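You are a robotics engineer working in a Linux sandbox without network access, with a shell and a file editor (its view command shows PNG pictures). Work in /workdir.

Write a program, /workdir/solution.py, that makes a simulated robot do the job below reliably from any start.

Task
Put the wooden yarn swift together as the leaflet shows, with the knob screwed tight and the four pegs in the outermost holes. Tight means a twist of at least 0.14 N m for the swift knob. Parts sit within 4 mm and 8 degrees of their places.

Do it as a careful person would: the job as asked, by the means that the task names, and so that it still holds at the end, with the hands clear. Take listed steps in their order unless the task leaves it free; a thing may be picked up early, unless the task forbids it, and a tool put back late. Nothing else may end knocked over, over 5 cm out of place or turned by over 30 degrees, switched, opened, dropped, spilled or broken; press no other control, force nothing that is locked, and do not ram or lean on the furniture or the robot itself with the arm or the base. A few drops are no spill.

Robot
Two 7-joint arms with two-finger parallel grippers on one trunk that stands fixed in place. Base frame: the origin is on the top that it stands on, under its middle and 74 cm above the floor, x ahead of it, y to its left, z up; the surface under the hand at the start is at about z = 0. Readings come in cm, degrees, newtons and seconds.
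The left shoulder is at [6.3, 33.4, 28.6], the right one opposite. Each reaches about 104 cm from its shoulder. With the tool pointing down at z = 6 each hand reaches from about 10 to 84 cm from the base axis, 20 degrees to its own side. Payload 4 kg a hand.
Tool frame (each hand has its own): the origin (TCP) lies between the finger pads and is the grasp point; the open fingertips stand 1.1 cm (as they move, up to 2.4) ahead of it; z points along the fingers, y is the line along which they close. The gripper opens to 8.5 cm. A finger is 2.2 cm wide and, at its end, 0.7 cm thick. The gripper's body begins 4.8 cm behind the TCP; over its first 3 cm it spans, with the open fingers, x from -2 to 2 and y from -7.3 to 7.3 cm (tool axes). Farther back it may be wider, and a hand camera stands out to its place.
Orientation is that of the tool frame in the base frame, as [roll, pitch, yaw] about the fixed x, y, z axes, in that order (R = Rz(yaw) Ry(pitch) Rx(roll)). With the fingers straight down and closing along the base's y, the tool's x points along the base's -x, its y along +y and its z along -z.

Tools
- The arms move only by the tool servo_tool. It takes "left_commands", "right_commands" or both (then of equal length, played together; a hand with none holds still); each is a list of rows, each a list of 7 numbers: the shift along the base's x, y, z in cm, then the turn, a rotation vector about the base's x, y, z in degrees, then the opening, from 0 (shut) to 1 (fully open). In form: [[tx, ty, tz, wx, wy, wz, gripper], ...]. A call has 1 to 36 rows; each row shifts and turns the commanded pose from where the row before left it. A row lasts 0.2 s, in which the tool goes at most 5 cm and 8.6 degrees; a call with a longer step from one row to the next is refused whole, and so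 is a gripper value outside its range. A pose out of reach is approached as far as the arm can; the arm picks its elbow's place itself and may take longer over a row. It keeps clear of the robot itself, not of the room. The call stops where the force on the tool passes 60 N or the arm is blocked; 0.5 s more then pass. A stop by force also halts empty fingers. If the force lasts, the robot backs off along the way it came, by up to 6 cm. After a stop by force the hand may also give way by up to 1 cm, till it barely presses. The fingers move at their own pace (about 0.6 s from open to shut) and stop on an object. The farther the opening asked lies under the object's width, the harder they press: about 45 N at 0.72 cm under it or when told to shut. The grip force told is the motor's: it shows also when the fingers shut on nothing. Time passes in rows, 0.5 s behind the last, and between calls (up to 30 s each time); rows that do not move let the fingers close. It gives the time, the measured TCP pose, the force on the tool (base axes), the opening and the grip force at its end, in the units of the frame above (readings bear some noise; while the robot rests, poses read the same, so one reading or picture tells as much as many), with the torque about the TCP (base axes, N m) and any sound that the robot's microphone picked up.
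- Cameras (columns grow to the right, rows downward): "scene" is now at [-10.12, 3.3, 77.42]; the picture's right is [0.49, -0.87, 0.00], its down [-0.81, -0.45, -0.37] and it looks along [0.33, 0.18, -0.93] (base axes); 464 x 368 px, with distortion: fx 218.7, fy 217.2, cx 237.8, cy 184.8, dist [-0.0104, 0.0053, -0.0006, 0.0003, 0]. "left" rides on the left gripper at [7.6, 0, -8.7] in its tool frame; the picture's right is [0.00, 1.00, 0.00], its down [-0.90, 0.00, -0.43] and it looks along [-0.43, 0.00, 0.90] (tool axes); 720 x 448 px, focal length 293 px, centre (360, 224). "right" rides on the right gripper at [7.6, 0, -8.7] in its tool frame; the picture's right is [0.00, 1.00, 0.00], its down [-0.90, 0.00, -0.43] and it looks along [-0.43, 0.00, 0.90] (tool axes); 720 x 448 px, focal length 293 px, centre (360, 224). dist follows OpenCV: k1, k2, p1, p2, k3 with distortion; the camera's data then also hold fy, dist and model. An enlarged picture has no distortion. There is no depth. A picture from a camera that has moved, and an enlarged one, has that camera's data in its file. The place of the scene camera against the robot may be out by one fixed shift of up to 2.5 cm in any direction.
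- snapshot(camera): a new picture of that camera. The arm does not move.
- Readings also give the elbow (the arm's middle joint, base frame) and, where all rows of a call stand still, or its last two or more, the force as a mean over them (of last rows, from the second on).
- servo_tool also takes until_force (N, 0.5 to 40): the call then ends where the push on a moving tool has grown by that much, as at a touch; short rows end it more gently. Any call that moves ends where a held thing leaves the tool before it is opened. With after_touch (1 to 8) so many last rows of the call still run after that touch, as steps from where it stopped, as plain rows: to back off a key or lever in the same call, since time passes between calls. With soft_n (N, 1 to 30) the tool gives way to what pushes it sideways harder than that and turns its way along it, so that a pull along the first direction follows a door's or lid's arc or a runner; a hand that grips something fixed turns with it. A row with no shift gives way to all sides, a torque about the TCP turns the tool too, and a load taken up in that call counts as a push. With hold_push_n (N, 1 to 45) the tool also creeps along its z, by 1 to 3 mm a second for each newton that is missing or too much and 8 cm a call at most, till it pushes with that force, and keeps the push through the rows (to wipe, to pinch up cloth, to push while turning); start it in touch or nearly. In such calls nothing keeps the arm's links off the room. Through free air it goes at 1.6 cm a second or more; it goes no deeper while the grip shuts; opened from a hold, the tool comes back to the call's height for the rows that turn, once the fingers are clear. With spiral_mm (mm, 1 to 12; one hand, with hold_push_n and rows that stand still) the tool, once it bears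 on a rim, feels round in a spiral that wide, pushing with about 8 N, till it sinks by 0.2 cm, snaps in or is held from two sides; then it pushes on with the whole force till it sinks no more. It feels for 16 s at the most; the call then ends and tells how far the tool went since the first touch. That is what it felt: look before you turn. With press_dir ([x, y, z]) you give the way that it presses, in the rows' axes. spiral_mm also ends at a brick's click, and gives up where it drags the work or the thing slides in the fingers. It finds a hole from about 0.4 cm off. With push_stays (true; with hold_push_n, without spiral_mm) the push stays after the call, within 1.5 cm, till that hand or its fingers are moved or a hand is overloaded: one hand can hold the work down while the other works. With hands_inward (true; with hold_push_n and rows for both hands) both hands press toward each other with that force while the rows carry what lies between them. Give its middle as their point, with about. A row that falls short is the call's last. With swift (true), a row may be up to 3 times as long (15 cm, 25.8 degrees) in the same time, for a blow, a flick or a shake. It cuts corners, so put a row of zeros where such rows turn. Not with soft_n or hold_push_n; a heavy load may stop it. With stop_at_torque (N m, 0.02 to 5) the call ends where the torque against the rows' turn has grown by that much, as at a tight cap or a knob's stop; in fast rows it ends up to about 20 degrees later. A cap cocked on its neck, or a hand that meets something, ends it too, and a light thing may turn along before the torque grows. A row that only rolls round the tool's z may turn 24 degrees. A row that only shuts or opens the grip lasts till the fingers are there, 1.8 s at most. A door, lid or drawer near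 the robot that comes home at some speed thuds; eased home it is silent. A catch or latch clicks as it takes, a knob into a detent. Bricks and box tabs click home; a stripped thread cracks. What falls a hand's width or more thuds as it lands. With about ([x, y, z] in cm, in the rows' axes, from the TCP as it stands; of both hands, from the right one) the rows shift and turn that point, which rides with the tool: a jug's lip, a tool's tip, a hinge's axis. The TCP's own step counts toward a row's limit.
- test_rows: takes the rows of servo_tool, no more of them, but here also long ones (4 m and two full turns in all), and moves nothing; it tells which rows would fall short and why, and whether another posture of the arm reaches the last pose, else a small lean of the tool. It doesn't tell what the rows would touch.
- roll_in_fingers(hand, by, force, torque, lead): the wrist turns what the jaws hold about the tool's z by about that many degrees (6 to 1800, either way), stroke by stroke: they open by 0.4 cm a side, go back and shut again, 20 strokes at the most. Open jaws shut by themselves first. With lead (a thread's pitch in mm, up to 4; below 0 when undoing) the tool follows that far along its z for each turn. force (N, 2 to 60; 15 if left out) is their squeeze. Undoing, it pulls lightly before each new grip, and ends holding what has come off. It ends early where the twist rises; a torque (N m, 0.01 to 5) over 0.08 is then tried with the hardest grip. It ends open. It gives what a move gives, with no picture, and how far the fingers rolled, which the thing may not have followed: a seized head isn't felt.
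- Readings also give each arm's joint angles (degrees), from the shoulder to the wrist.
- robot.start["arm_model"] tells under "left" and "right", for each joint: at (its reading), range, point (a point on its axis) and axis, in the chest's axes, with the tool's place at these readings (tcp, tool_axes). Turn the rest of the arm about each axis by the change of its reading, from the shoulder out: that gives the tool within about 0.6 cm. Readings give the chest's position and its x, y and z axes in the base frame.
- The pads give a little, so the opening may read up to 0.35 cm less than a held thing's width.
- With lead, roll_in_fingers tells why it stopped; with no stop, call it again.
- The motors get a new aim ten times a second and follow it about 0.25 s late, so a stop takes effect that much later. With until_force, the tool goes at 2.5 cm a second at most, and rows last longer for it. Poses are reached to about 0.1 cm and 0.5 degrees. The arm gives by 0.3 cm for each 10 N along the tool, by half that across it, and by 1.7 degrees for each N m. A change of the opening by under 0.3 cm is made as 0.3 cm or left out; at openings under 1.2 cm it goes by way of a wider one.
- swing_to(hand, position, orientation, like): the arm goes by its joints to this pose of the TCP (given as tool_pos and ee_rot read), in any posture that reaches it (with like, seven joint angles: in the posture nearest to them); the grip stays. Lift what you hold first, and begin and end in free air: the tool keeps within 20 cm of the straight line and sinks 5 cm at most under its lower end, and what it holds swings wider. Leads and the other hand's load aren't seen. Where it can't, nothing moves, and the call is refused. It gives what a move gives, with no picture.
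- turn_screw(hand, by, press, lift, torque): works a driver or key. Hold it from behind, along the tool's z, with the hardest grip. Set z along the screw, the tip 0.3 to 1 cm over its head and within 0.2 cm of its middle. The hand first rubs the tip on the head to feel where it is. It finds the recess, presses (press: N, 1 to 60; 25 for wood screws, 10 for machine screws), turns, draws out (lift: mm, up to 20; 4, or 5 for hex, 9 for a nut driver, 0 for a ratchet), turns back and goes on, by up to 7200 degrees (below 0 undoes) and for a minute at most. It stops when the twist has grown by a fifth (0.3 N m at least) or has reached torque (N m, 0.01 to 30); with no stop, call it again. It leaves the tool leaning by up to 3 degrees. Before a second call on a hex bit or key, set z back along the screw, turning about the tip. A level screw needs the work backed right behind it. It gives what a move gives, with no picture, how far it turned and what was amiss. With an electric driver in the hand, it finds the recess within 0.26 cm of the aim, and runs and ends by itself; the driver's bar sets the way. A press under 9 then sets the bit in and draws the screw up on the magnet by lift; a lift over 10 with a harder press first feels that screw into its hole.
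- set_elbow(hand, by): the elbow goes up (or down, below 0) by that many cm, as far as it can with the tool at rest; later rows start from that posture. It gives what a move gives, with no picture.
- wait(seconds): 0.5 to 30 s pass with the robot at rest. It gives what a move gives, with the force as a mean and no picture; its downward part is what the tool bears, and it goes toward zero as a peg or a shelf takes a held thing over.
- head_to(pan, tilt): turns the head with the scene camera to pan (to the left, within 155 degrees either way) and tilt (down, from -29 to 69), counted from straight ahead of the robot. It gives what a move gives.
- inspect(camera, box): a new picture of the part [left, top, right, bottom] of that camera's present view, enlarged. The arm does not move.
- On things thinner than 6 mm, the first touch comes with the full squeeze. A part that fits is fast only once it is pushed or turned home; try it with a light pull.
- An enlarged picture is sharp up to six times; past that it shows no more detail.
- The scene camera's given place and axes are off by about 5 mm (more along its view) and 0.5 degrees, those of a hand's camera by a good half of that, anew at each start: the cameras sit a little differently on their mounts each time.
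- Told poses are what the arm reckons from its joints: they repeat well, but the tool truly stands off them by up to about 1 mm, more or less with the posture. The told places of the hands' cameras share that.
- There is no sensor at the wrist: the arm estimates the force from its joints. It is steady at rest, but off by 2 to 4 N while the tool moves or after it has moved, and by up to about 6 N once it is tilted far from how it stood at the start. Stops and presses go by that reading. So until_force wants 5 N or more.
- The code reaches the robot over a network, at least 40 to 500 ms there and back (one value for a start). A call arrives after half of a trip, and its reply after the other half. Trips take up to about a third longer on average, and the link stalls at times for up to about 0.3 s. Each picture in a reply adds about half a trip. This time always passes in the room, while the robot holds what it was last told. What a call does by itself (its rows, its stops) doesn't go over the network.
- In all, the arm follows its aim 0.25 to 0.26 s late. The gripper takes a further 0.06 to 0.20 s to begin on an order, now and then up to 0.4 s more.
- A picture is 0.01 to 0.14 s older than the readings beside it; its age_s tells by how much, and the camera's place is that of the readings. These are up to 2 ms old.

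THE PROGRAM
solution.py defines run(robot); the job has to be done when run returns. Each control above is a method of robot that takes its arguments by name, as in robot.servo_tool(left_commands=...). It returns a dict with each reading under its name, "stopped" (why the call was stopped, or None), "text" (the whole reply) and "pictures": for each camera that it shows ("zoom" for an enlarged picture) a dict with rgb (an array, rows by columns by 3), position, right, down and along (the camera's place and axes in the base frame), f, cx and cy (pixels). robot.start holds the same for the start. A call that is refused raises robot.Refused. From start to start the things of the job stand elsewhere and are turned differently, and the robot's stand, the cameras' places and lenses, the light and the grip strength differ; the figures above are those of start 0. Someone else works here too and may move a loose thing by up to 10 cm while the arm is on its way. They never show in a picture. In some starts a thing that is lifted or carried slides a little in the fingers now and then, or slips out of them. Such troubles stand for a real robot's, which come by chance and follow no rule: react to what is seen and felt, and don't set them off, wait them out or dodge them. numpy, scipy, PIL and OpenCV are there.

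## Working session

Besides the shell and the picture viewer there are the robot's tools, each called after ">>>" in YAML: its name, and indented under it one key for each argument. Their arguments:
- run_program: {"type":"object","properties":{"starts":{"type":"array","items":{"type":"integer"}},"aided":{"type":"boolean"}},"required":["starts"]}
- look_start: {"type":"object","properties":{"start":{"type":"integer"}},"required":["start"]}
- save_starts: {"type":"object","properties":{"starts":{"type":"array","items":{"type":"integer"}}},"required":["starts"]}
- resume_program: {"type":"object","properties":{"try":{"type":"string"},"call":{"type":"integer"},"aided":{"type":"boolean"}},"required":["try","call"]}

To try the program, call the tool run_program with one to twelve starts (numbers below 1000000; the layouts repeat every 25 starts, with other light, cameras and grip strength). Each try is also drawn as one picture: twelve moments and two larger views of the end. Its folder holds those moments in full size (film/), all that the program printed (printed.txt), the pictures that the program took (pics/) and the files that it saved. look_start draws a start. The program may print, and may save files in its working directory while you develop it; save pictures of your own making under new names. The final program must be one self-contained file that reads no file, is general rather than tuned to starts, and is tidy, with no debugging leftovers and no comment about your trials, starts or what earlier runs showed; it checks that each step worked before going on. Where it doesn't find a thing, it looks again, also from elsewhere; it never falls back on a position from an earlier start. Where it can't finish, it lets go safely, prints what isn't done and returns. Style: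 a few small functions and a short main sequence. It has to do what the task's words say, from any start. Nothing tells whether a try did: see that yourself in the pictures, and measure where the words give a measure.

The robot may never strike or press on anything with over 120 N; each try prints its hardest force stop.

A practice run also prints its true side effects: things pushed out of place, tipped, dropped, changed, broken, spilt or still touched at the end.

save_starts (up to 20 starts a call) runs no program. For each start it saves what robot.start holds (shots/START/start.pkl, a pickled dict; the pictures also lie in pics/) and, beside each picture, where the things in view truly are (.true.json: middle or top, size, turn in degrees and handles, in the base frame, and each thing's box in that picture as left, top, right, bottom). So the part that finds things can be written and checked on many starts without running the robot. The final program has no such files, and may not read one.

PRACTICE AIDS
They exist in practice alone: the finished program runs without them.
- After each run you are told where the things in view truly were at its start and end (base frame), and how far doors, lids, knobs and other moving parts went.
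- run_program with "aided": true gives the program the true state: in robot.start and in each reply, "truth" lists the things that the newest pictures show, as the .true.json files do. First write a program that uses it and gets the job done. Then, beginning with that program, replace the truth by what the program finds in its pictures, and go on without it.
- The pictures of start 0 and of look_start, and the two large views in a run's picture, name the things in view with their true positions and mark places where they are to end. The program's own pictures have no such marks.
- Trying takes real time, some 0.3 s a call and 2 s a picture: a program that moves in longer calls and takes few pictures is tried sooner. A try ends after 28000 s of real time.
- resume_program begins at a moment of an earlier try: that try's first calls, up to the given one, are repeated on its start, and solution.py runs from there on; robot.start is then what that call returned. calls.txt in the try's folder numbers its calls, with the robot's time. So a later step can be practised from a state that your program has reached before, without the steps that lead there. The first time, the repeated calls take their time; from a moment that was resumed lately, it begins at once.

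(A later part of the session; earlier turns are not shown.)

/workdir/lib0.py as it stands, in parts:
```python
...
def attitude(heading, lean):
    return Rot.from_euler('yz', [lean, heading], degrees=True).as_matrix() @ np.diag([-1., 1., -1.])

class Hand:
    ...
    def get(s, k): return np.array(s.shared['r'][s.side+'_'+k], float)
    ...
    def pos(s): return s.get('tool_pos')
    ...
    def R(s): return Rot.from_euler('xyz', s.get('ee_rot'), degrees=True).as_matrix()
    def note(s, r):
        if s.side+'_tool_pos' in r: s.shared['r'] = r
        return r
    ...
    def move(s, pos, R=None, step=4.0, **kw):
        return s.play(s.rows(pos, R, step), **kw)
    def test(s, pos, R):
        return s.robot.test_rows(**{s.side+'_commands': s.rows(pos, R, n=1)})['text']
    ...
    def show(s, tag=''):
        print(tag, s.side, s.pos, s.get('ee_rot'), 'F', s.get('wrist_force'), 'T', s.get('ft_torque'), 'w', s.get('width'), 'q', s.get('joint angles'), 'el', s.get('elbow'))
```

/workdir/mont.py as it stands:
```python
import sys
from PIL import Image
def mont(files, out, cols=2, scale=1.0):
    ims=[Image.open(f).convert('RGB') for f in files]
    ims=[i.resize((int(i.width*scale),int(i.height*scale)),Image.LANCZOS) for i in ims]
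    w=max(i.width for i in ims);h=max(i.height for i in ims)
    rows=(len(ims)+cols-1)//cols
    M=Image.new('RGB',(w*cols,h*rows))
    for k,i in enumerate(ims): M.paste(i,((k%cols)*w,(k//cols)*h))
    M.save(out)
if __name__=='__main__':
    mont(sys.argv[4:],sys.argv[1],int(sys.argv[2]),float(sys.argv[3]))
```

```bash
cd /workdir; cat runs/003_start0/printed.txt | cut -c1-400; cat runs/003_start0/calls.txt | cut -c1-150; ls runs/003_start0/pics
```

```text
clock: 1.0
left_tool_pos: [49.34, 38.66, 34.78]
left_ee_rot: [180.0, 0.1, 180.0]
left_wrist_force: [-0.2, 2.2, -0.3]
left_ft_torque: [-0.18, 0.05, 0.15]
left_width: 8.53
left_gripper_force: 0.1
left_joint angles: [35.9, 27.0, 70.7, 80.1, -25.3, 90.3, -147.6]
left_elbow: [22.4, 22.31, 65.8]
right_tool_pos: [44.47, -11.84, 26.36]
right_ee_rot: [-180.0, -0.1, 179.9]
right_wrist_force: [-0.1, 0.1, 0.0]
right_ft_torque: [0.02, 0.0, 0.01]
right_width: 8.53
right_gripper_force: 0.0
right_joint angles: [6.4, 23.4, -32.3, 89.2, 13.0, 71.2, 139.0]
right_elbow: [22.42, -31.79, 67.32]
left joints allow a turn about the tool's z of: [350.0, -50.0]
chest position: [-0.01, -0.02, 28.58]
chest axes: [[1.0, 0.0, 0.0], [0.0, 1.0, 0.0], [0.0, 0.0, 1.0]]
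head pan, tilt: [29.2, 68.1]
dict_keys(['stopped', 'text', 'clock', 'left_tool_pos', 'left_ee_rot', 'left_wrist_force', 'left_ft_torque', 'left_width', 'left_gripper_force', 'left_joint angles', 'left_elbow', 'right_tool_pos', 'right_ee_rot', 'right_wrist_force', 'right_ft_torque', 'right_width', 'right_gripper_force', 'right_joint angles', 'right_elbow', "left joints allow a turn about the tool's z of", 'chest position', 'ch
 left [49.34 38.66 34.78] [1.8e+02 1.0e-01 1.8e+02] F [-0.2  2.2 -0.3] T [-0.18  0.05  0.15] w 8.53 q [  35.9   27.    70.7   80.1  -25.3   90.3 -147.6] el [22.4  22.31 65.8 ]
 right [ 34.98 -40.07  30.07] [179.8   0.  179.9] F [3.2 0.9 1.1] T [-0.33  0.35  0.01] w 8.53 q [-90.   15.  -90.4 106.4  15.4  74.2 175.2] el [  4.82 -43.28  69.4 ]
 left [30.12 50.   28.1 ] [-179.9  -25.5  179.9] F [ 0.1  1.1 -0.6] T [-0.02  0.1   0.04] w 8.53 q [  22.6   28.6   70.8   98.3   -7.6   89.1 -128.7] el [25.52 25.89 65.21]
[19.3, 45.9, 3] 0 0 left hand would fall short: row 1 (row 1: joint 4 at its end (1 is at the shoulder); short by 5.6 cm and 5.0 degrees; no clear posture reaches the last pose from here; it does with the tool turned by [-15.0, 0.0, 0.0] degrees about the base axes)
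[24.3, 45.9, 3] 0 0 left hand would fall short: row 1 (row 1: joint 4 at its end (1 is at the shoulder); short by 1.9 cm and 2.0 degrees; no clear posture reaches the last pose from here; it does with the tool turned by [-15.0, 0.0, 0.0] degrees about the base axes)
[24.3, 45.9, 3] 0 20 every row is in reach
[24.3, 42, 3] 0 20 every row is in reach
[24.3, 59, 3] 0 20 every row is in reach
 left [23.92 50.03 13.88] [-179.8  -25.7  179.9] F [ 1.   0.7 -0.7] T [-0.12  0.19  0.05] w 8.53 q [  15.5   36.3   64.4  121.2  -15.2   60.9 -121.2] el [30.68 27.11 62.2 ]
 left [30.01 45.   22.12] [179.8 -25.2 179.9] F [ 0.9  0.1 -0.7] T [-0.06  0.24  0.01] w 8.53 q [  29.5   30.9   69.5  108.5  -12.2   80.1 -133.6] el [25.69 22.89 64.4 ]
 left [29.94 14.94 21.88] [ 179.7  -25.6 -179.8] F [ 0.4  0.8 -1.2] T [-0.13  0.22  0.14] w 8.53 q [  72.9   38.7   75.6  104.4  -33.5   94.6 -165.9] el [14.81  7.69 60.99]
 left [20.09 14.02 13.08] [-179.7  -25.5  180. ] F [-0.2  1.5 -0.4] T [-0.17  0.04  0.  ] w 8.53 q [  85.1   43.7   77.8  126.2  -43.4   80.7 -159.2] el [ 9.5  3.7 58.6]
[15.5, 13.8, 9] 0 0 left hand would fall short: row 1 (row 1: joint 4 at its end (1 is at the shoulder); short by 0.6 cm and 3.0 degrees; another posture of the arm reaches the last pose)
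[20, 14, 3] 0 20 every row is in reach
[16, 9, 7] -90 20 every row is in reach
[16, 32, 12] 0 35 every row is in reach
[-2, 14, 14] 0 0 left hand would fall short: row 1 (row 1: the arm would meet the robot's body; short by 8.2 cm and 9.0 degrees; another posture of the arm reaches the last pose)
[-2, 14, 14] -90 25 left hand would fall short: row 1 (row 1: the arm would meet the robot's body; short by 0.7 cm and 3.0 degrees; no clear posture reaches the last pose from here; it does with the tool turned by [0.0, 14.0, 6.0] degrees about the base axes)
[-2, 14, 14] 180 25 left hand would fall short: row 1 (row 1: joint 4 at its end (1 is at the shoulder); short by 17.1 cm and 139.0 degrees; another posture of the arm reaches the last pose)
 left [20.03 -3.09 19.4 ] [179.9 -25.4 179.9] F [-0.3  0.8 -0.4] T [-0.08  0.06 -0.11] w 8.53 q [  98.    63.7   97.3   99.4  -60.9  117.6 -175.7] el [ 1.9  -4.81 46.71]
 left [20.01 -3.18 19.29] [-179.4  -25.3  179.7] F [0.1 0.7 0.7] T [-0.09 -0.02 -0.07] w 8.53 q [  98.2   63.6   97.3   99.9  -61.3  117.2 -175.5] el [ 1.78 -4.7  46.72]
[6.4, -12, 4] 0 0 left hand would fall short: row 1 (row 1: joint 6, 7 at its end (1 is at the shoulder); short by 19.0 cm and 21.0 degrees; another posture of the arm reaches the last pose)
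[6.4, -12, 4] 0 25 left hand would fall short: row 1 (row 1: joint 6, 7 at its end (1 is at the shoulder); short by 20.1 cm and 0.0 degrees; another posture of the arm reaches the last pose)
[7.2, -20, 5] 0 0 left hand would fall short: row 1 (row 1: joint 6, 7 at its end (1 is at the shoulder); short by 24.5 cm and 24.0 degrees; another posture of the arm reaches the last pose)
[7.2, -20, 5] 0 25 left hand would fall short: row 1 (row 1: joint 6, 7 at its end (1 is at the shoulder); short by 24.6 cm and 1.0 degrees; another posture of the arm reaches the last pose)
[7.2, -20, 5] 45 25 left hand would fall short: row 1 (row 1: joint 6, 7 at its end (1 is at the shoulder); short by 25.3 cm and 45.0 degrees; another posture of the arm reaches the last pose)
[7.2, -20, 5] -45 25 left hand would fall short: row 1 (row 1: the arm would meet the robot's body; short by 16.2 cm and 28.0 degrees; no clear posture reaches the last pose from here; it does with the tool turned by [-10.0, 10.0, 6.0] degrees about the base axes)
[7.2, -22, 5] 90 0 left hand would fall short: row 1 (row 1: joint 6, 7 at its end (1 is at the shoulder); short by 26.8 cm and 92.0 degrees; no clear posture reaches the last pose from here; it does with the tool turned by [-21.0, -21.0, 0.0] degrees about the base axes)
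 right [28.02 -8.11 21.97] [180.    0.  179.9] F [2.4 1.7 0.7] T [-0.39  0.4  -0.03] w 8.53 q [ -3.4  21.7 -67.2 112.2  22.9  61.1 106.1] el [ 20.91 -34.79  67.89]
[12.9, -12.8, 5] 0 0 right hand would fall short: row 1 (row 1: joint 4 at its end (1 is at the shoulder); short by 1.6 cm and 0.0 degrees; no clear posture reaches the last pose from here; it does with the tool turned by [-15.0, 0.0, 0.0] degrees about the base axes)
[12.9, -12.8, 5] 45 10 every row is in reach
[7.2, -20, 5] 60 25 every row is in reach
[15.5, 13.8, 9] 0 0 every row is in reach
[16, 32, 14] 0 0 right hand would fall short: row 1 (row 1: the arm would meet the other arm; short by 18.1 cm and 0.0 degrees; no clear posture reaches the last pose from here; it does with the tool turned by [21.0, 21.0, 0.0] degrees about the base axes)
[-2, 14, 14] 0 0 every row is in reach
[-2, 14, 14] 90 0 every row is in reach
[18.7, -20.4, 10] 0 0 right hand would fall short: row 1 (row 1: joint 4 at its end (1 is at the shoulder); short by 1.7 cm and 0.0 degrees; no clear posture reaches the last pose from here; it does with the tool turned by [-15.0, 0.0, 0.0] degrees about the base axes)
1 1.0 s servo_tool
2 2.1 s servo_tool
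3 5.6 s servo_tool
4 8.2 s servo_tool
5 8.3 s snapshot
6 8.6 s test_rows
7 8.7 s test_rows
8 8.9 s test_rows
9 9.1 s test_rows
10 9.2 s test_rows
11 10.7 s servo_tool
12 10.8 s snapshot
13 12.9 s servo_tool
14 15.3 s servo_tool
15 17.5 s servo_tool
16 17.7 s snapshot
17 17.9 s inspect
18 18.2 s test_rows
19 18.3 s test_rows
20 18.5 s test_rows
21 18.6 s test_rows
22 18.8 s test_rows
23 18.9 s test_rows
24 19.1 s test_rows
25 21.0 s servo_tool
26 21.9 s servo_tool
27 22.0 s snapshot
28 22.3 s snapshot
29 22.5 s test_rows
30 22.7 s test_rows
31 22.8 s test_rows
32 23.0 s test_rows
33 23.1 s test_rows
34 23.3 s test_rows
35 23.5 s test_rows
36 24.9 s servo_tool
37 27.2 s servo_tool
38 30.5 s servo_tool
39 30.7 s test_rows
40 30.8 s test_rows
41 31.0 s test_rows
42 31.2 s test_rows
43 31.3 s test_rows
44 31.5 s test_rows
45 31.6 s test_rows
46 31.8 s test_rows
47 31.9 s snapshot
000_left.json
000_left.png
000_right.json
000_right.png
000_scene.json
000_scene.png
006_left.json
006_left.png
014_left.json
014_left.png
019_left.json
019_left.png
020_zoom.json
020_zoom.png
030_left.json
030_left.png
031_scene.json
031_scene.png
051_right.json
051_right.png
```

View /workdir/runs/003_start0/film.png

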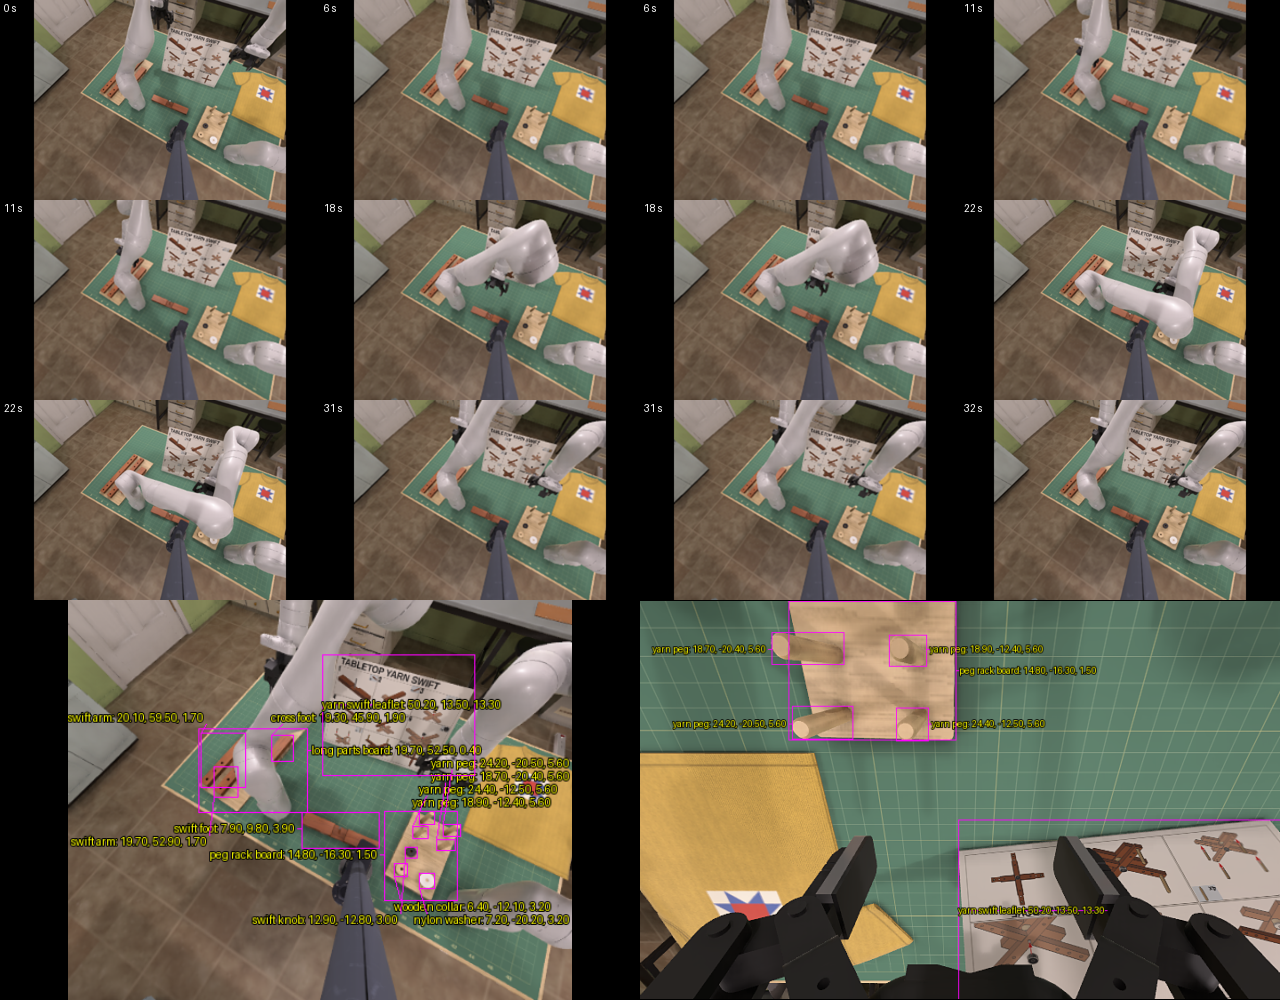

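```bash
cd /workdir; P=runs/003_start0/pics; python3 mont.py /tmp/a.png 2 1 $P/006_left.png $P/014_left.png $P/019_left.png $P/030_left.png; cat $P/020_zoom.json; python3 -c "
from PIL import Image
print(Image.open('$P/020_zoom.png').size)"
```

```text
{"position": [16.98, 14.06, 24.25], "right": [-0.0033, 1.0, -0.0046], "down": [1.0, 0.0033, 0.0002], "along": [0.0002, -0.0046, -1.0], "f": 1311.2, "cx": 360.0, "cy": 241.9, "age_s": 0.033}(720, 448)
```

View /tmp/a.png

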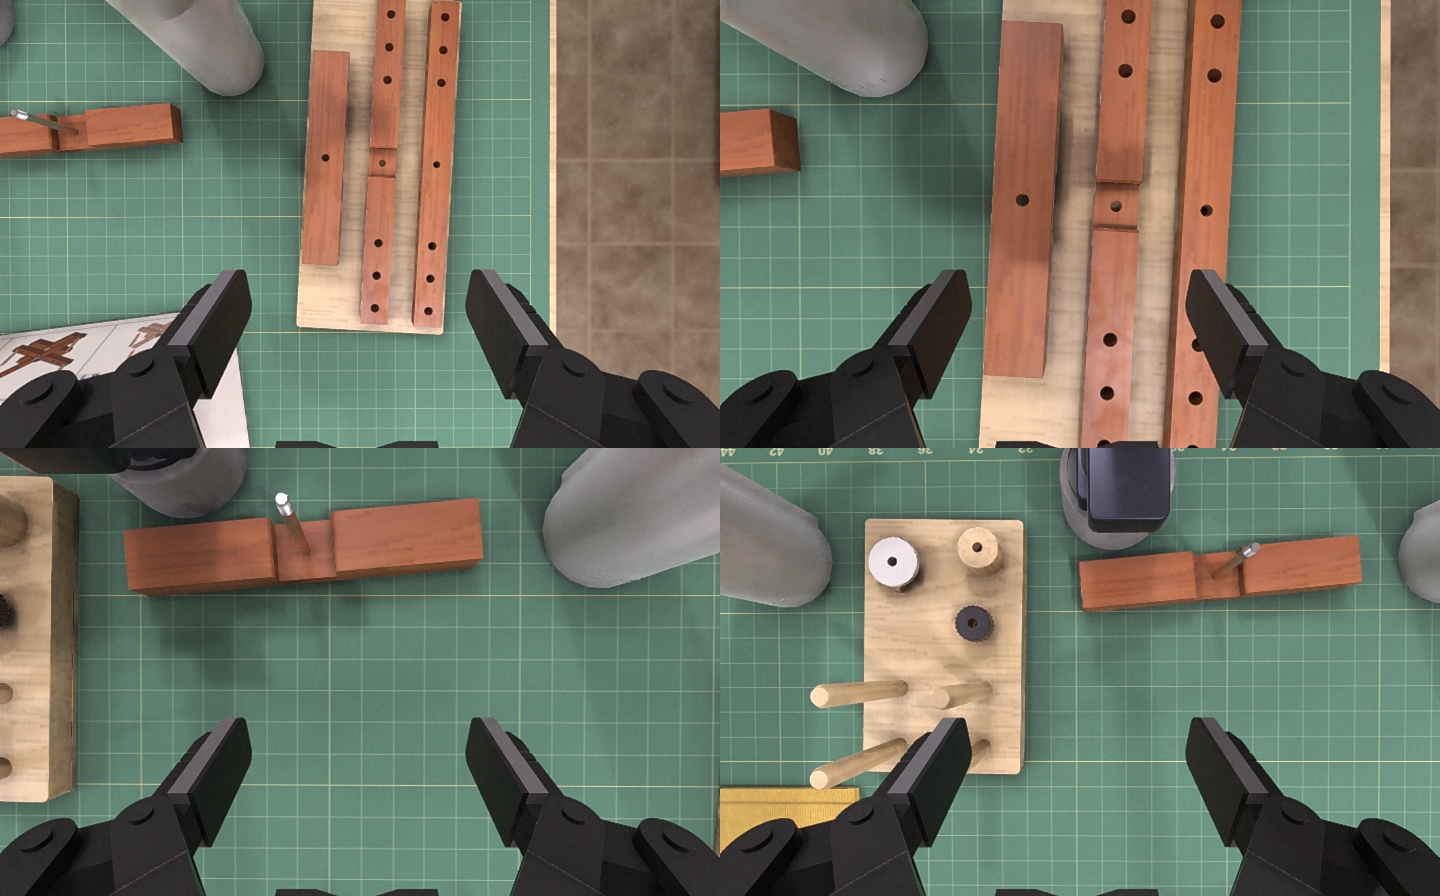

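```bash
cd /workdir; cat > kin.py <<'EOF'
import pickle, numpy as np
from scipy.spatial.transform import Rotation as Rot
from scipy.optimize import least_squares
from lib0 import attitude
st=pickle.load(open('/workdir/shots/0/start.pkl','rb'))
AM=st['arm_model']; CH=np.array(st['chest position'])
def fk(side,q):
    m=AM[side]; R=np.eye(3); t=np.zeros(3); pts=[]
    for a,p,ax,qq in zip(m['at'],m['point'],m['axis'],q):
        p=np.array(p); pts.append(R@p+t+CH)
        ax=np.array(ax); Ri=Rot.from_rotvec(ax/np.linalg.norm(ax)*np.radians(qq-a)).as_matrix()
        t=R@(p-Ri@p)+t; R=R@Ri
    return R@np.array(m['tcp'])+t+CH, R@np.array(m['tool_axes']).T, np.array(pts)
def ik(side,pos,R,q0,fix=None):
    def res(q):
        p,r,_=fk(side,q)
        e=[*(p-pos),*(Rot.from_matrix(r@R.T).as_rotvec()*30),*(0.0005*(q-q0))]
        if fix is not None: e.append((q[fix[0]]-fix[1])*.3)
        return e
    s=least_squares(res,q0)
    return s.x, np.linalg.norm(s.fun[:6])
def margin(side,q):
    r=np.array(AM[side]['range']); return min(np.minimum(q-r[:,0],r[:,1]-q))
if __name__=='__main__':
    np.set_printoptions(precision=0,suppress=True,linewidth=200)
    for s in range(13):
        t=pickle.load(open(f'/workdir/shots/{s}/start.pkl','rb')); print(s,t['left_joint angles'],t['right_joint angles'])
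    def scan(side,pos,h,l):
        print(side,pos,h,l)
        b=np.array([6,33 if side=='left' else -33]); R=attitude(h,l); w=np.array(pos)-31*R[:,2]
        az=np.degrees(np.arctan2(w[1]-b[1],w[0]-b[0])); sg=-1 if side=='left' else 1
        for q3 in (-70,-45,-20,0,20,45,70):
            best=None
            for q5 in (-60,0,60):
              for q7 in (-90,90):
                q,e=ik(side,np.array(pos),R,np.array([sg*az+q3*.6*(1 if side=='left' else -1),35,q3,115,q5,50,q7]),(2,q3))
                q=(q+180)%360-180
                if e<.1 and q[5]>0 and q[3]>0 and q[1]>0: best=q;break
              if best is not None: break
            if best is not None: print('   ',best,'m',round(margin(side,best)),'elbow',fk(side,best)[2][3])
    for a in [('left',[24,46,3],0,22),('left',[23,15,3],0,22),('left',[18,10,7],-90,22),('left',[18,33,12],0,35),('right',[7.5,-21,4.6],60,35),('right',[18,15,9],60,35),('right',[18,15,9],60,0),('right',[0,15,12],45,20),('right',[18,33,12],0,0)]:
        scan(*a)
EOF
python3 kin.py
```

```text
0 [36.2, 29.6, 69.5, 88.8, -27.8, 81.1, -144.8] [6.4, 23.4, -32.3, 89.2, 13.0, 71.2, 139.0]
1 [-68.3, 25.3, -18.7, 82.2, 8.2, 73.9, -131.0] [34.7, 16.9, -10.8, 84.6, 3.2, 78.8, 134.4]
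2 [-39.7, 27.1, -69.4, 89.2, 25.6, 81.4, 148.8] [11.5, 24.2, -30.6, 80.5, 12.2, 78.6, 137.7]
3 [-47.3, 30.3, -93.0, 99.3, 30.5, 83.5, 130.0] [24.6, 11.8, -17.5, 84.7, 3.5, 84.0, 137.9]
4 [28.1, 19.2, 49.8, 88.8, -14.8, 78.8, -157.0] [28.9, 13.3, -13.9, 86.5, 3.3, 80.6, 137.1]
5 [-41.4, 27.9, -67.0, 97.4, 26.8, 72.8, 148.6] [38.5, 17.3, -6.0, 85.9, 1.7, 76.9, 135.5]
6 [40.6, 26.8, 76.1, 91.6, -26.3, 82.2, -142.3] [24.2, 11.6, -17.5, 86.2, 3.5, 82.6, 138.1]
7 [30.8, 28.2, 64.1, 84.8, -25.4, 82.7, -146.3] [11.1, 24.5, -30.3, 83.5, 12.5, 75.3, 137.6]
8 [-25.2, 24.1, -47.6, 94.1, 18.7, 70.1, 153.6] [16.8, 24.6, -23.3, 82.4, 9.7, 74.8, 139.2]
9 [-37.4, 4.9, 24.5, 97.9, -2.1, 77.7, -117.8] [39.8, 19.6, -5.2, 90.0, 1.9, 70.4, 134.6]
10 [28.1, 11.8, 50.1, 92.6, -9.2, 79.8, -157.0] [16.6, 22.7, -22.4, 79.7, 8.6, 79.2, 141.0]
11 [-35.9, 4.1, 24.2, 93.3, -1.7, 82.9, -119.8] [12.2, 24.0, -29.1, 81.7, 11.7, 77.2, 138.2]
12 [14.4, 21.4, 38.6, 93.7, -14.1, 69.8, -152.8] [34.7, 15.5, -9.6, 81.9, 2.5, 82.9, 135.7]
left [24, 46, 3] 0 22
    [-67.  65. -70. 129.  62.  74. 133.] m 16 elbow [20. 68. 47.]
    [-55.  47. -45. 129.  50.  52. 151.] m 16 elbow [23. 59. 57.]
    [-39.  39. -20. 129.  32.  40. 171.] m 4 elbow [26. 50. 61.]
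    [ -24.   37.    0.  130.   16.   34. -171.] m 4 elbow [29. 44. 62.]
    [  -9.   38.   20.  131.   -4.   33. -149.] m 14 elbow [31. 38. 62.]
    [   8.   44.   45.  131.  -29.   38. -120.] m 14 elbow [35. 30. 59.]
    [ 21.  59.  70. 132. -50.  55. -95.] m 13 elbow [40. 21. 50.]
left [23, 15, 3] 0 22
    [-11.  65. -70. 126.  54.  56.  86.] m 19 elbow [43. 41. 47.]
    [  1.  48. -45. 126.  30.  38. 114.] m 19 elbow [37. 33. 57.]
    [ 17.  40. -20. 127.   0.  34. 145.] m 18 elbow [32. 26. 61.]
    [ 32.  37.   0. 127. -20.  36. 166.] m 9 elbow [28. 20. 62.]
    [  47.   38.   20.  128.  -35.   41. -176.] m -1 elbow [24. 14. 61.]
    [  64.   45.   45.  129.  -50.   54. -159.] m 16 elbow [20.  7. 58.]
    [  77.   59.   70.  129.  -60.   74. -144.] m 16 elbow [15. -2. 49.]
left [18, 10, 7] -90 22
    [ 28.  58. -70. 120.  52.  75. 141.] m 25 elbow [38. 17. 51.]
    [ 40.  42. -45. 120.  38.  59. 159.] m 16 elbow [28. 16. 60.]
    [ 56.  35. -20. 121.  22.  50. 177.] m -2 elbow [20. 13. 63.]
    [  71.   33.    0.  121.   10.   47. -169.] m 6 elbow [14. 12. 64.]
    [  85.   34.   20.  122.   -3.   47. -154.] m 21 elbow [ 9. 10. 63.]
    [ 102.   39.   45.  122.  -21.   50. -133.] m 23 elbow [ 1.  6. 61.]
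    [ 115.   53.   70.  123.  -39.   62. -110.] m 22 elbow [-8.  2. 54.]
left [18, 33, 12] 0 35
    [-46.  49. -70. 131.  31.  69. 129.] m 14 elbow [27. 56. 57.]
    [-33.  34. -45. 132.  18.  60. 152.] m 13 elbow [25. 46. 64.]
    [-16.  27. -20. 132.   7.  57. 169.] m 6 elbow [24. 39. 66.]
    [  -0.   26.    0.  133.    0.   57. -180.] m -5 elbow [24. 34. 67.]
    [  15.   26.   20.  133.   -6.   57. -169.] m 6 elbow [24. 29. 66.]
    [  33.   31.   45.  134.  -15.   60. -154.] m 11 elbow [25. 22. 65.]
    [  47.   43.   70.  134.  -25.   67. -133.] m 11 elbow [26. 12. 59.]
right [7.5, -21, 4.6] 60 35
    [ 25.  68. -70. 134.  48.  64. 104.] m 11 elbow [ 42. -17.  45.]
    [ 37.  50. -45. 135.  30.  46. 131.] m 10 elbow [ 32. -14.  56.]
    [ 54.  41. -20. 135.   8.  40. 158.] m 10 elbow [ 23. -11.  60.]
    [ 69.  39.   0. 136.  -8.  40. 179.] m -4 elbow [16. -8. 61.]
    [  84.   40.   20.  136.  -22.   43. -163.] m 9 elbow [10. -6. 61.]
    [ 101.   47.   45.  137.  -37.   53. -141.] m 8 elbow [ 1. -2. 57.]
    [ 114.   62.   70.  137.  -47.   70. -120.] m 8 elbow [-9.  2. 48.]
right [18, 15, 9] 60 35
    [ 53.  79. -70.  48.  46. 111. 139.] m 6 elbow [31. -1. 37.]
    [ 58.  71. -45.  48.  26. 104. 149.] m 13 elbow [28.  0. 43.]
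    [ 65.  66. -20.  49.   8. 101. 160.] m 15 elbow [23.  1. 46.]
    [ 72.  64.   0.  49.  -7. 101. 169.] m 6 elbow [18.  3. 47.]
    [ 79.  65.  20.  50. -21. 103. 178.] m -3 elbow [14.  4. 46.]
    [  87.   69.   45.   50.  -39.  109. -172.] m 3 elbow [ 9.  6. 43.]
    [  92.   76.   70.   51.  -57.  118. -164.] m -1 elbow [ 5.  8. 38.]
right [18, 15, 9] 60 0
    [ 40.  61. -70.  92.  60.  71. 117.] m 46 elbow [ 34. -10.  49.]
    [ 50.  48. -45.  93.  39.  56. 132.] m 43 elbow [ 27. -10.  57.]
    [ 63.  41. -20.  93.  17.  49. 150.] m 25 elbow [19. -9. 61.]
    [ 76.  39.   0.  94.   0.  47. 164.] m 11 elbow [13. -8. 61.]
    [ 88.  40.  20.  94. -17.  49. 179.] m -4 elbow [ 7. -6. 61.]
    [ 103.   45.   45.   95.  -37.   56. -164.] m 11 elbow [-0. -3. 58.]
    [ 113.   57.   70.   95.  -57.   70. -150.] m 25 elbow [-7. -0. 51.]
right [0, 15, 12] 45 20
    [ 58.  65. -70.  78.  40.  81. 101.] m 36 elbow [27. -2. 47.]
    [ 66.  53. -45.  78.  19.  72. 117.] m 45 elbow [20. -3. 54.]
    [ 77.  46. -20.  79.  -0.  70. 132.] m 43 elbow [13. -4. 58.]
    [ 88.  44.   0.  80. -14.  71. 143.] m 32 elbow [ 7. -4. 59.]
    [ 99.  45.  20.  80. -27.  75. 153.] m 22 elbow [ 2. -3. 58.]
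    [112.  50.  45.  81. -43.  84. 165.] m 10 elbow [-6. -2. 55.]
    [121.  61.  70.  81. -59.  97. 176.] m -1 elbow [-12.  -1.  49.]
right [18, 33, 12] 0 0
    [ 64.  72. -70.  41.  64.  91.  78.] m 26 elbow [25.  2. 42.]
    [ 67.  66. -45.  41.  40.  83.  85.] m 34 elbow [21.  2. 46.]
    [ 73.  61. -20.  42.  18.  79.  93.] m 38 elbow [17.  2. 49.]
    [ 80.  60.   0.  43.   0.  78. 100.] m 39 elbow [13.  3. 50.]
    [ 86.  60.  20.  43. -18.  79. 108.] m 38 elbow [ 9.  3. 49.]
    [ 93.  63.  45.  44. -40.  83. 116.] m 34 elbow [ 5.  5. 47.]
    [ 98.  70.  70.  44. -62.  92. 123.] m 25 elbow [ 1.  6. 43.]
```

```bash
cd /workdir; cat >> lib0.py <<'EOF'
    def swing(s, pos, R, like):
        e = Rot.from_matrix(R).as_euler('xyz', degrees=True)
        return s.note(s.robot.swing_to(hand=s.side, position=[float(v) for v in pos], orientation=[float(v) for v in e], like=like))
def project(pic, P):
    d = np.asarray(P, float) - pic['position']
    z = d @ pic['along']
    return np.stack([pic['cx'] + pic['f'] * (d @ pic['right']) / z, pic['cy'] + pic['f'] * (d @ pic['down']) / z], -1)
def campic(h):
    R=h.R
    return dict(position=h.pos+R@[7.6,0,-8.7], right=R@[0,1,0], down=R@[-.9026,0,-.4305], along=R@[-.4305,0,.9026], f=292.7,cx=360,cy=224)
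def zoom(h, P, times=6):
    u,v=project(campic(h),P); w,hh=360/times,224/times
    u=np.clip(u,w,720-w); v=np.clip(v,hh,448-hh)
    return h.robot.inspect(camera=h.side, box=[int(u-w),int(v-hh),int(u+w),int(v+hh)])['pictures']['zoom']
def truth(r,name): return [t for t in r.get('truth',[]) if t['name']==name]
EOF
cat > exp.py <<'EOF'
def run(robot):
    sh={'r':robot.start}
    L,Rr=Hand(robot,'left',sh),Hand(robot,'right',sh)
    L.move([*L.pos[:2],39]); Rr.move([*Rr.pos[:2],39])
    L.swing([30,48,36],attitude(0,15),[-60,35,-55,105,35,75,150]); L.show('swing')
    Rr.swing([26,-16,34],attitude(30,15),[10,35,-50,105,25,70,140]); Rr.show('swing')
    L.move([24,52,26],attitude(0,25.5)); L.show()
    r=robot.snapshot(camera='left')
    cf=truth(r,'cross foot')[0]; a1,a2=truth(r,'swift arm')
    for t in (cf,a1,a2):
        c=np.array(t['centre'])
        L.move(c+[3.1,0,7],attitude(0,25.5)); L.show()
        zoom(L,c+[0,0,.9],3)
    c=np.array(a1['centre'])
    L.move(c+[18+3.1,0,7],attitude(0,25.5)); zoom(L,c+[18,0,.9],3)
    L.move([30,45,20]); L.show(); L.move([26,15,20]); L.show()
    r=robot.snapshot(camera='left'); f=truth(r,'swift foot')[0]; print(f)
    c=np.array(f['centre'])
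    L.move(c+[3.1,0,9]); L.show()
    r=robot.snapshot(camera='left'); f=truth(r,'swift foot')[0]; print(f)
    c=np.array(f['centre'])
    zoom(L,[*c[:2],7.8],6); zoom(L,[*c[:2],2],3)
    L.move(c+[9,0,7],attitude(0,25.5)); L.show(); zoom(L,[*c[:2],5],3);
    L.move([26,15,20],attitude(0,25.5)); L.move([24,10,14],attitude(-95,25.5)); L.show()
    L.move([26,15,20],attitude(0,25.5)); L.move([30,45,20]); L.show()
    Rr.move([17,-13,22],attitude(45,25.5)); Rr.show()
    r=robot.snapshot(camera='right')
    for n in ('wooden collar','nylon washer','swift knob'):
        c=np.array(truth(r,n)[0]['centre'])
        Rr.move([*c[:2],15],attitude(55,35)); Rr.show(n)
        zoom(Rr,c,6)
    Rr.move([22,-16,16],attitude(45,25.5)); Rr.show()
    robot.snapshot(camera='right')
    Rr.move([22,-8,24],attitude(45,0)); Rr.show()
    robot.head_to(pan=0,tilt=69)
    robot.snapshot(camera='scene')
    Rr.move([18,15,16],attitude(45,20)); Rr.show()
    robot.snapshot(camera='right')
    for p,h,l in [([0,15,12],45,20),([0,15,12],0,20),([0,15,12],0,0),([18,33,12],0,0),([18,33,12],-90,20),([18,33,12],-45,20),([18,33,12],0,20),([18,33,12],45,10),([36,15,12],0,0),([36,15,12],90,20)]:
        print(p,h,l,Rr.test(p,attitude(h,l)))
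EOF
cat lib0.py exp.py > solution.py
```

```text
(no output)
```

>>> run_program:
  starts: [2]
  aided: true

```text
start 2: the program ran to its end; ended at 49 s after 52 calls; force stops 0; side effects: none; picture: runs/004_start2/film.png
truly, at the start (base frame, cm): swift foot middle [17.0, 16.9, 3.9], turned -84.0 degrees; cross foot middle [19.3, 46.3, 1.9], turned -4.0 degrees; swift arm middle [19.8, 53.3, 1.7], turned -4.0 degrees; swift arm middle [20.2, 59.9, 1.7], turned -4.0 degrees; wooden collar middle [7.6, -12.9, 3.2], turned -87.0 degrees; nylon washer middle [9.0, -20.8, 3.2], turned -87.0 degrees; yarn peg middle [20.1, -12.3, 5.6], turned -87.0 degrees; yarn peg middle [25.6, -12.1, 5.6], turned -87.0 degrees; yarn peg middle [20.5, -20.3, 5.6], turned -87.0 degrees; yarn peg middle [26.0, -20.1, 5.6], turned -87.0 degrees; swift knob middle [14.2, -13.1, 3.0], turned -87.0 degrees; yarn swift leaflet middle [51.9, 18.3, 13.3], turned -85.0 degrees; peg rack board middle [16.3, -16.5, 1.5], turned -87.0 degrees
truly, at the end (base frame, cm): swift foot middle [17.0, 16.9, 3.9], turned -84.0 degrees; cross foot middle [19.3, 46.3, 1.9], turned -4.0 degrees; swift arm middle [19.8, 53.3, 1.7], turned -4.0 degrees; swift arm middle [20.2, 59.9, 1.7], turned -4.0 degrees; wooden collar middle [7.6, -12.9, 3.2], turned -87.0 degrees; nylon washer middle [9.0, -20.8, 3.2], turned -87.0 degrees; yarn peg middle [20.1, -12.3, 5.6], turned -87.0 degrees; yarn peg middle [25.6, -12.1, 5.6], turned -87.0 degrees; yarn peg middle [20.5, -20.3, 5.6], turned -87.0 degrees; yarn peg middle [26.0, -20.1, 5.6], turned -87.0 degrees; swift knob middle [14.2, -13.1, 3.0], turned -87.0 degrees; long parts board middle [19.7, 52.9, 0.4], turned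 -94.0 degrees; yarn swift leaflet middle [51.9, 18.3, 13.3], turned -85.0 degrees; peg rack board middle [16.3, -16.5, 1.5], turned -87.0 degrees
 44.9 -76.9 107.2  35.4  91.4 152.8] el [17.8  59.8  58.79]
 right [ 17.01 -13.03  21.96] [ 179.9  -25.9 -134.6] F [-0.5 -2.8 -1.2] T [ 0.43 -0.11 -0.04] w 8.52 q [ 10.4  28.  -62.1 111.1  12.4  79.2 145.8] el [ 25.1  -30.4   65.98]
wooden collar right [  7.58 -12.86  15.01] [ 180.   -34.9 -125.3] F [-0.6 -0.5  0.2] T [ 0.37 -0.17 -0.01] w 8.52 q [ 31.8  41.1 -58.1 117.7  14.6  69.7 134.1] el [ 29.59 -19.39  60.7 ]
nylon washer right [  8.99 -20.89  15.05] [ 179.8  -34.7 -124.7] F [-0.5 -0.2  0.3] T [ 0.39 -0.01  0.02] w 8.52 q [ 19.8  34.9 -60.7 129.8  15.2  65.5 140.5] el [ 28.49 -25.79  63.39]
swift knob right [ 14.31 -13.    14.98] [-179.9  -35.3 -125.2] F [-2.7 -1.3 -1. ] T [ 0.24 -0.36  0.01] w 8.52 q [ 24.9  42.9 -56.  112.7  19.1  76.2 141.4] el [ 32.02 -21.81  59.8 ]
 right [ 21.95 -16.01  16.01] [ 179.8  -25.4 -134.7] F [-2.8 -1.  -0.7] T [ 0.18 -0.24 -0.12] w 8.52 q [  6.5  34.4 -56.6 115.3  21.   71.6 149.6] el [ 29.3  -31.18  63.59]
 right [21.95 -8.06 23.96] [-179.8   -0.3 -135.1] F [-0.5 -0.9 -0.9] T [0.11 0.05 0.07] w 8.52 q [ -3.5  12.4 -70.3 114.9  13.4  61.8 152.1] el [ 14.4  -34.48  69.78]
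 right [18.1  15.06 16.06] [-179.9  -19.7 -135.1] F [-0.9 -1.9 -1.6] T [ 0.41 -0.38 -0.01] w 8.52 q [ 48.7  55.1 -50.3  67.3  25.7  87.6 131.2] el [29.2  -7.8  53.01]
[0, 15, 12] 45 20 every row is in reach
[0, 15, 12] 0 20 every row is in reach
[0, 15, 12] 0 0 every row is in reach
[18, 33, 12] 0 0 right hand would fall short: row 1 (row 1: the arm would meet the other arm; short by 6.9 cm and 18.0 degrees; no clear posture reaches the last pose from here; it does with the tool turned by [21.0, 21.0, 0.0] degrees about the base axes)
[18, 33, 12] -90 20 right hand would fall short: row 1 (row 1: the arm would meet the robot's body; short by 1.5 cm and 10.0 degrees; no clear posture reaches the last pose from here; it does with the tool turned by [0.0, 14.0, 5.0] degrees about the base axes)
[18, 33, 12] -45 20 every row is in reach
[18, 33, 12] 0 20 every row is in reach
[18, 33, 12] 45 10 right hand would fall short: row 1 (row 1: the arm would meet the other arm; short by 3.2 cm and 2.0 degrees; no clear posture reaches the last pose from here; it does with the tool turned by [15.0, 0.0, -2.0] degrees about the base axes)
[36, 15, 12] 0 0 every row is in reach
[36, 15, 12] 90 20 right hand would fall short: row 1 (row 1: joint 6, 7 at its end (1 is at the shoulder); short by 0.7 cm and 2.0 degrees; another posture of the arm reaches the last pose)
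```

```bash
cd /workdir; head -17 runs/004_start2/printed.txt | cut -c1-250; P=runs/004_start2/pics; ls $P/*.png | xargs -n1 basename | tr '\n' ' '; python3 mont.py /tmp/a.png 3 0.8 $P/*zoom.png; for f in $P/*zoom.json; do cat $f; echo; done
```

```text
swing left [29.96 47.96 36.03] [ 179.9  -14.9 -179.9] F [-0.1 -0.5 -0.5] T [ 0.07 -0.04 -0.04] w 8.52 q [-84.2  26.  -87.9  91.   25.  103.  175.4] el [ 6.69 50.9  66.71]
swing right [ 25.92 -16.02  34.01] [-179.9  -14.7 -150.1] F [ 1.3 -1.9 -1.6] T [ 0.45  0.19 -0.27] w 8.52 q [-15.5  11.4 -63.5  96.3   5.6  92.7 160.7] el [ 13.21 -35.91  69.93]
 left [23.99 52.05 25.91] [-179.7  -25.6  179.9] F [-0.7 -2.4  0.1] T [ 0.39 -0.32 -0.2 ] w 8.52 q [-83.7  37.4 -82.6 105.4  34.2  98.6 170.3] el [ 7.71 58.   62.41]
 left [22.38 46.25  8.98] [179.9 -25.4 180. ] F [-1.7 -1.2  0.1] T [ 0.13 -0.35 -0.08] w 8.52 q [-69.   52.3 -69.8 126.6  48.5  74.3 144.9] el [16.89 64.12 54.79]
 left [22.96 53.35  8.64] [-179.8  -25.3 -179.9] F [-1.4 -1.1 -1.4] T [ 0.08 -0.26 -0.04] w 8.52 q [-76.7  54.4 -67.8 119.6  52.8  79.1 156.6] el [12.9  66.19 53.62]
 left [23.29 59.9   8.67] [-179.8  -25.7  179.9] F [-0.8 -1.6 -0.6] T [ 0.07 -0.22 -0.13] w 8.52 q [-81.1  56.7 -66.3 111.3  56.2  84.1 166.8] el [10.49 67.59 52.18]
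 left [30.15 44.92 20.04] [ 179.3  -25.6 -179.8] F [-1.5 -1.3 -0.6] T [ 0.15 -0.33 -0.19] w 8.52 q [-63.6  44.9 -76.9 107.   35.6  91.7 152.2] el [18.1 59.7 58.8]
 left [25.92 14.96 19.98] [ 179.3  -25.6 -179.8] F [-0.9 -1.9 -0.9] T [ 0.26 -0.17 -0.17] w 8.52 q [-17.6  40.5 -73.2 109.3  18.4  74.8 116. ] el [31.29 42.11 60.99]
{'name': 'swift foot', 'centre': [17.0, 16.9, 3.9], 'size': [26.0, 4.4, 7.8], 'yaw': -84.0, 'tilt': 0, 'foot_top_z': [0.0, 7.8]}
 left [20.06 16.95 12.83] [ 179.4  -25.6 -179.8] F [-0.9 -1.2 -0.2] T [ 0.17 -0.35 -0.07] w 8.52 q [-15.7  42.7 -69.1 125.4  23.2  57.4 110.8] el [32.8  41.5  59.89]
{'name': 'swift foot', 'centre': [17.0, 16.9, 3.9], 'size': [26.0, 4.4, 7.8], 'yaw': -84.0, 'tilt': 0, 'foot_top_z': [0.0, 7.8]}
 left [25.97 16.91 11.07] [179.9 -25.3 180. ] F [-1.  -1.4 -0.5] T [ 0.11 -0.28 -0.12] w 8.52 q [-15.7  47.9 -64.7 117.7  27.7  61.4 115. ] el [35.41 42.2  57.2 ]
 left [23.97 10.03 14.01] [-179.9  -25.5   84.9] F [-0.8 -1.   2.2] T [0.04 0.06 0.03] w 8.52 q [ 20.9  55.8 -77.7 110.2  48.9  92.  155.4] el [38.59 21.7  52.71]
 left [29.94 44.98 19.99] [ 179.9  -25.6 -179.9] F [-1.8 -1.9 -0.6] T [ 0.23 -0.49 -0.1 ] w 8.52 q [-64.1  44.9 -76.9 107.2  35.4  91.4 152.8] el [17.8  59.8  58.79]
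 right [ 17.01 -13.03  21.96] [ 179.9  -25.9 -134.6] F [-0.5 -2.8 -1.2] T [ 0.43 -0.11 -0.04] w 8.52 q [ 10.4  28.  -62.1 111.1  12.4  79.2 145.8] el [ 25.1  -30.4   65.98]
wooden collar right [  7.58 -12.86  15.01] [ 180.   -34.9 -125.3] F [-0.6 -0.5  0.2] T [ 0.37 -0.17 -0.01] w 8.52 q [ 31.8  41.1 -58.1 117.7  14.6  69.7 134.1] el [ 29.59 -19.39  60.7 ]
nylon washer right [  8.99 -20.89  15.05] [ 179.8  -34.7 -124.7] F [-0.5 -0.2  0.3] T [ 0.39 -0.01  0.02] w 8.52 q [ 19.8  34.9 -60.7 129.8  15.2  65.5 140.5] el [ 28.49 -25.79  63.39]
000_left.png 000_right.png 000_scene.png 007_left.png 009_zoom.png 011_zoom.png 014_zoom.png 016_zoom.png 020_left.png 022_left.png 023_zoom.png 024_zoom.png 027_zoom.png 035_right.png 037_zoom.png 039_zoom.png 042_zoom.png 044_right.png 047_scene.png 049_right.png {"position": [19.17, 46.19, 20.14], "right": [-0.0008, 1.0, 0.0017], "down": [1.0, 0.0008, 0.0025], "along": [0.0025, 0.0017, -1.0], "f": 874.1, "cx": 360.0, "cy": 224.0, "age_s": 0.021}
{"position": [19.73, 53.29, 19.78], "right": [-0.0026, 1.0, 0.0001], "down": [1.0, 0.0026, 0.0031], "along": [0.0031, 0.0001, -1.0], "f": 878.0, "cx": 363.0, "cy": 228.5, "age_s": 0.052}
{"position": [20.15, 59.86, 19.86], "right": [-0.0, 1.0, -0.0017], "down": [1.0, 0.0, -0.0046], "along": [-0.0046, -0.0017, -1.0], "f": 878.0, "cx": 360.0, "cy": 222.5, "age_s": 0.044}
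{"position": [37.68, 53.16, 19.96], "right": [-0.0002, 0.9999, 0.0107], "down": [1.0, 0.0003, -0.0017], "along": [-0.0017, 0.0107, -0.9999], "f": 874.1, "cx": 366.0, "cy": 221.0, "age_s": 0.053}
{"position": [16.93, 16.79, 24.06], "right": [0.0001, 1.0, 0.0087], "down": [1.0, -0.0001, -0.0025], "along": [-0.0025, 0.0087, -1.0], "f": 1748.3, "cx": 371.9, "cy": 221.0, "age_s": 0.035}
{"position": [16.94, 16.78, 24.07], "right": [0.0001, 1.0, 0.0086], "down": [1.0, 0.0, -0.0023], "along": [-0.0023, 0.0086, -1.0], "f": 878.0, "cx": 369.0, "cy": 222.5, "age_s": 0.029}
{"position": [22.76, 16.84, 22.21], "right": [-0.0001, 1.0, 0.0015], "down": [1.0, 0.0001, 0.0028], "along": [0.0028, 0.0015, -1.0], "f": 878.0, "cx": 363.0, "cy": 525.5, "age_s": 0.046}
{"position": [6.81, -13.91, 26.47], "right": [-0.8161, 0.5779, 0.0014], "down": [0.5699, 0.8051, -0.1644], "along": [-0.0962, -0.1333, -0.9864], "f": 1756.1, "cx": 366.0, "cy": -160.0, "age_s": 0.044}
{"position": [8.18, -21.99, 26.51], "right": [-0.8219, 0.5697, 0.0015], "down": [0.562, 0.8111, -0.1619], "along": [-0.0936, -0.1322, -0.9868], "f": 1748.3, "cx": 360.0, "cy": -161.3, "age_s": 0.023}
{"position": [13.54, -13.97, 26.46], "right": [-0.8181, 0.575, -0.001], "down": [0.5667, 0.8062, -0.1698], "along": [-0.0968, -0.1395, -0.9855], "f": 1748.3, "cx": 360.0, "cy": -155.3, "age_s": 0.031}
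```

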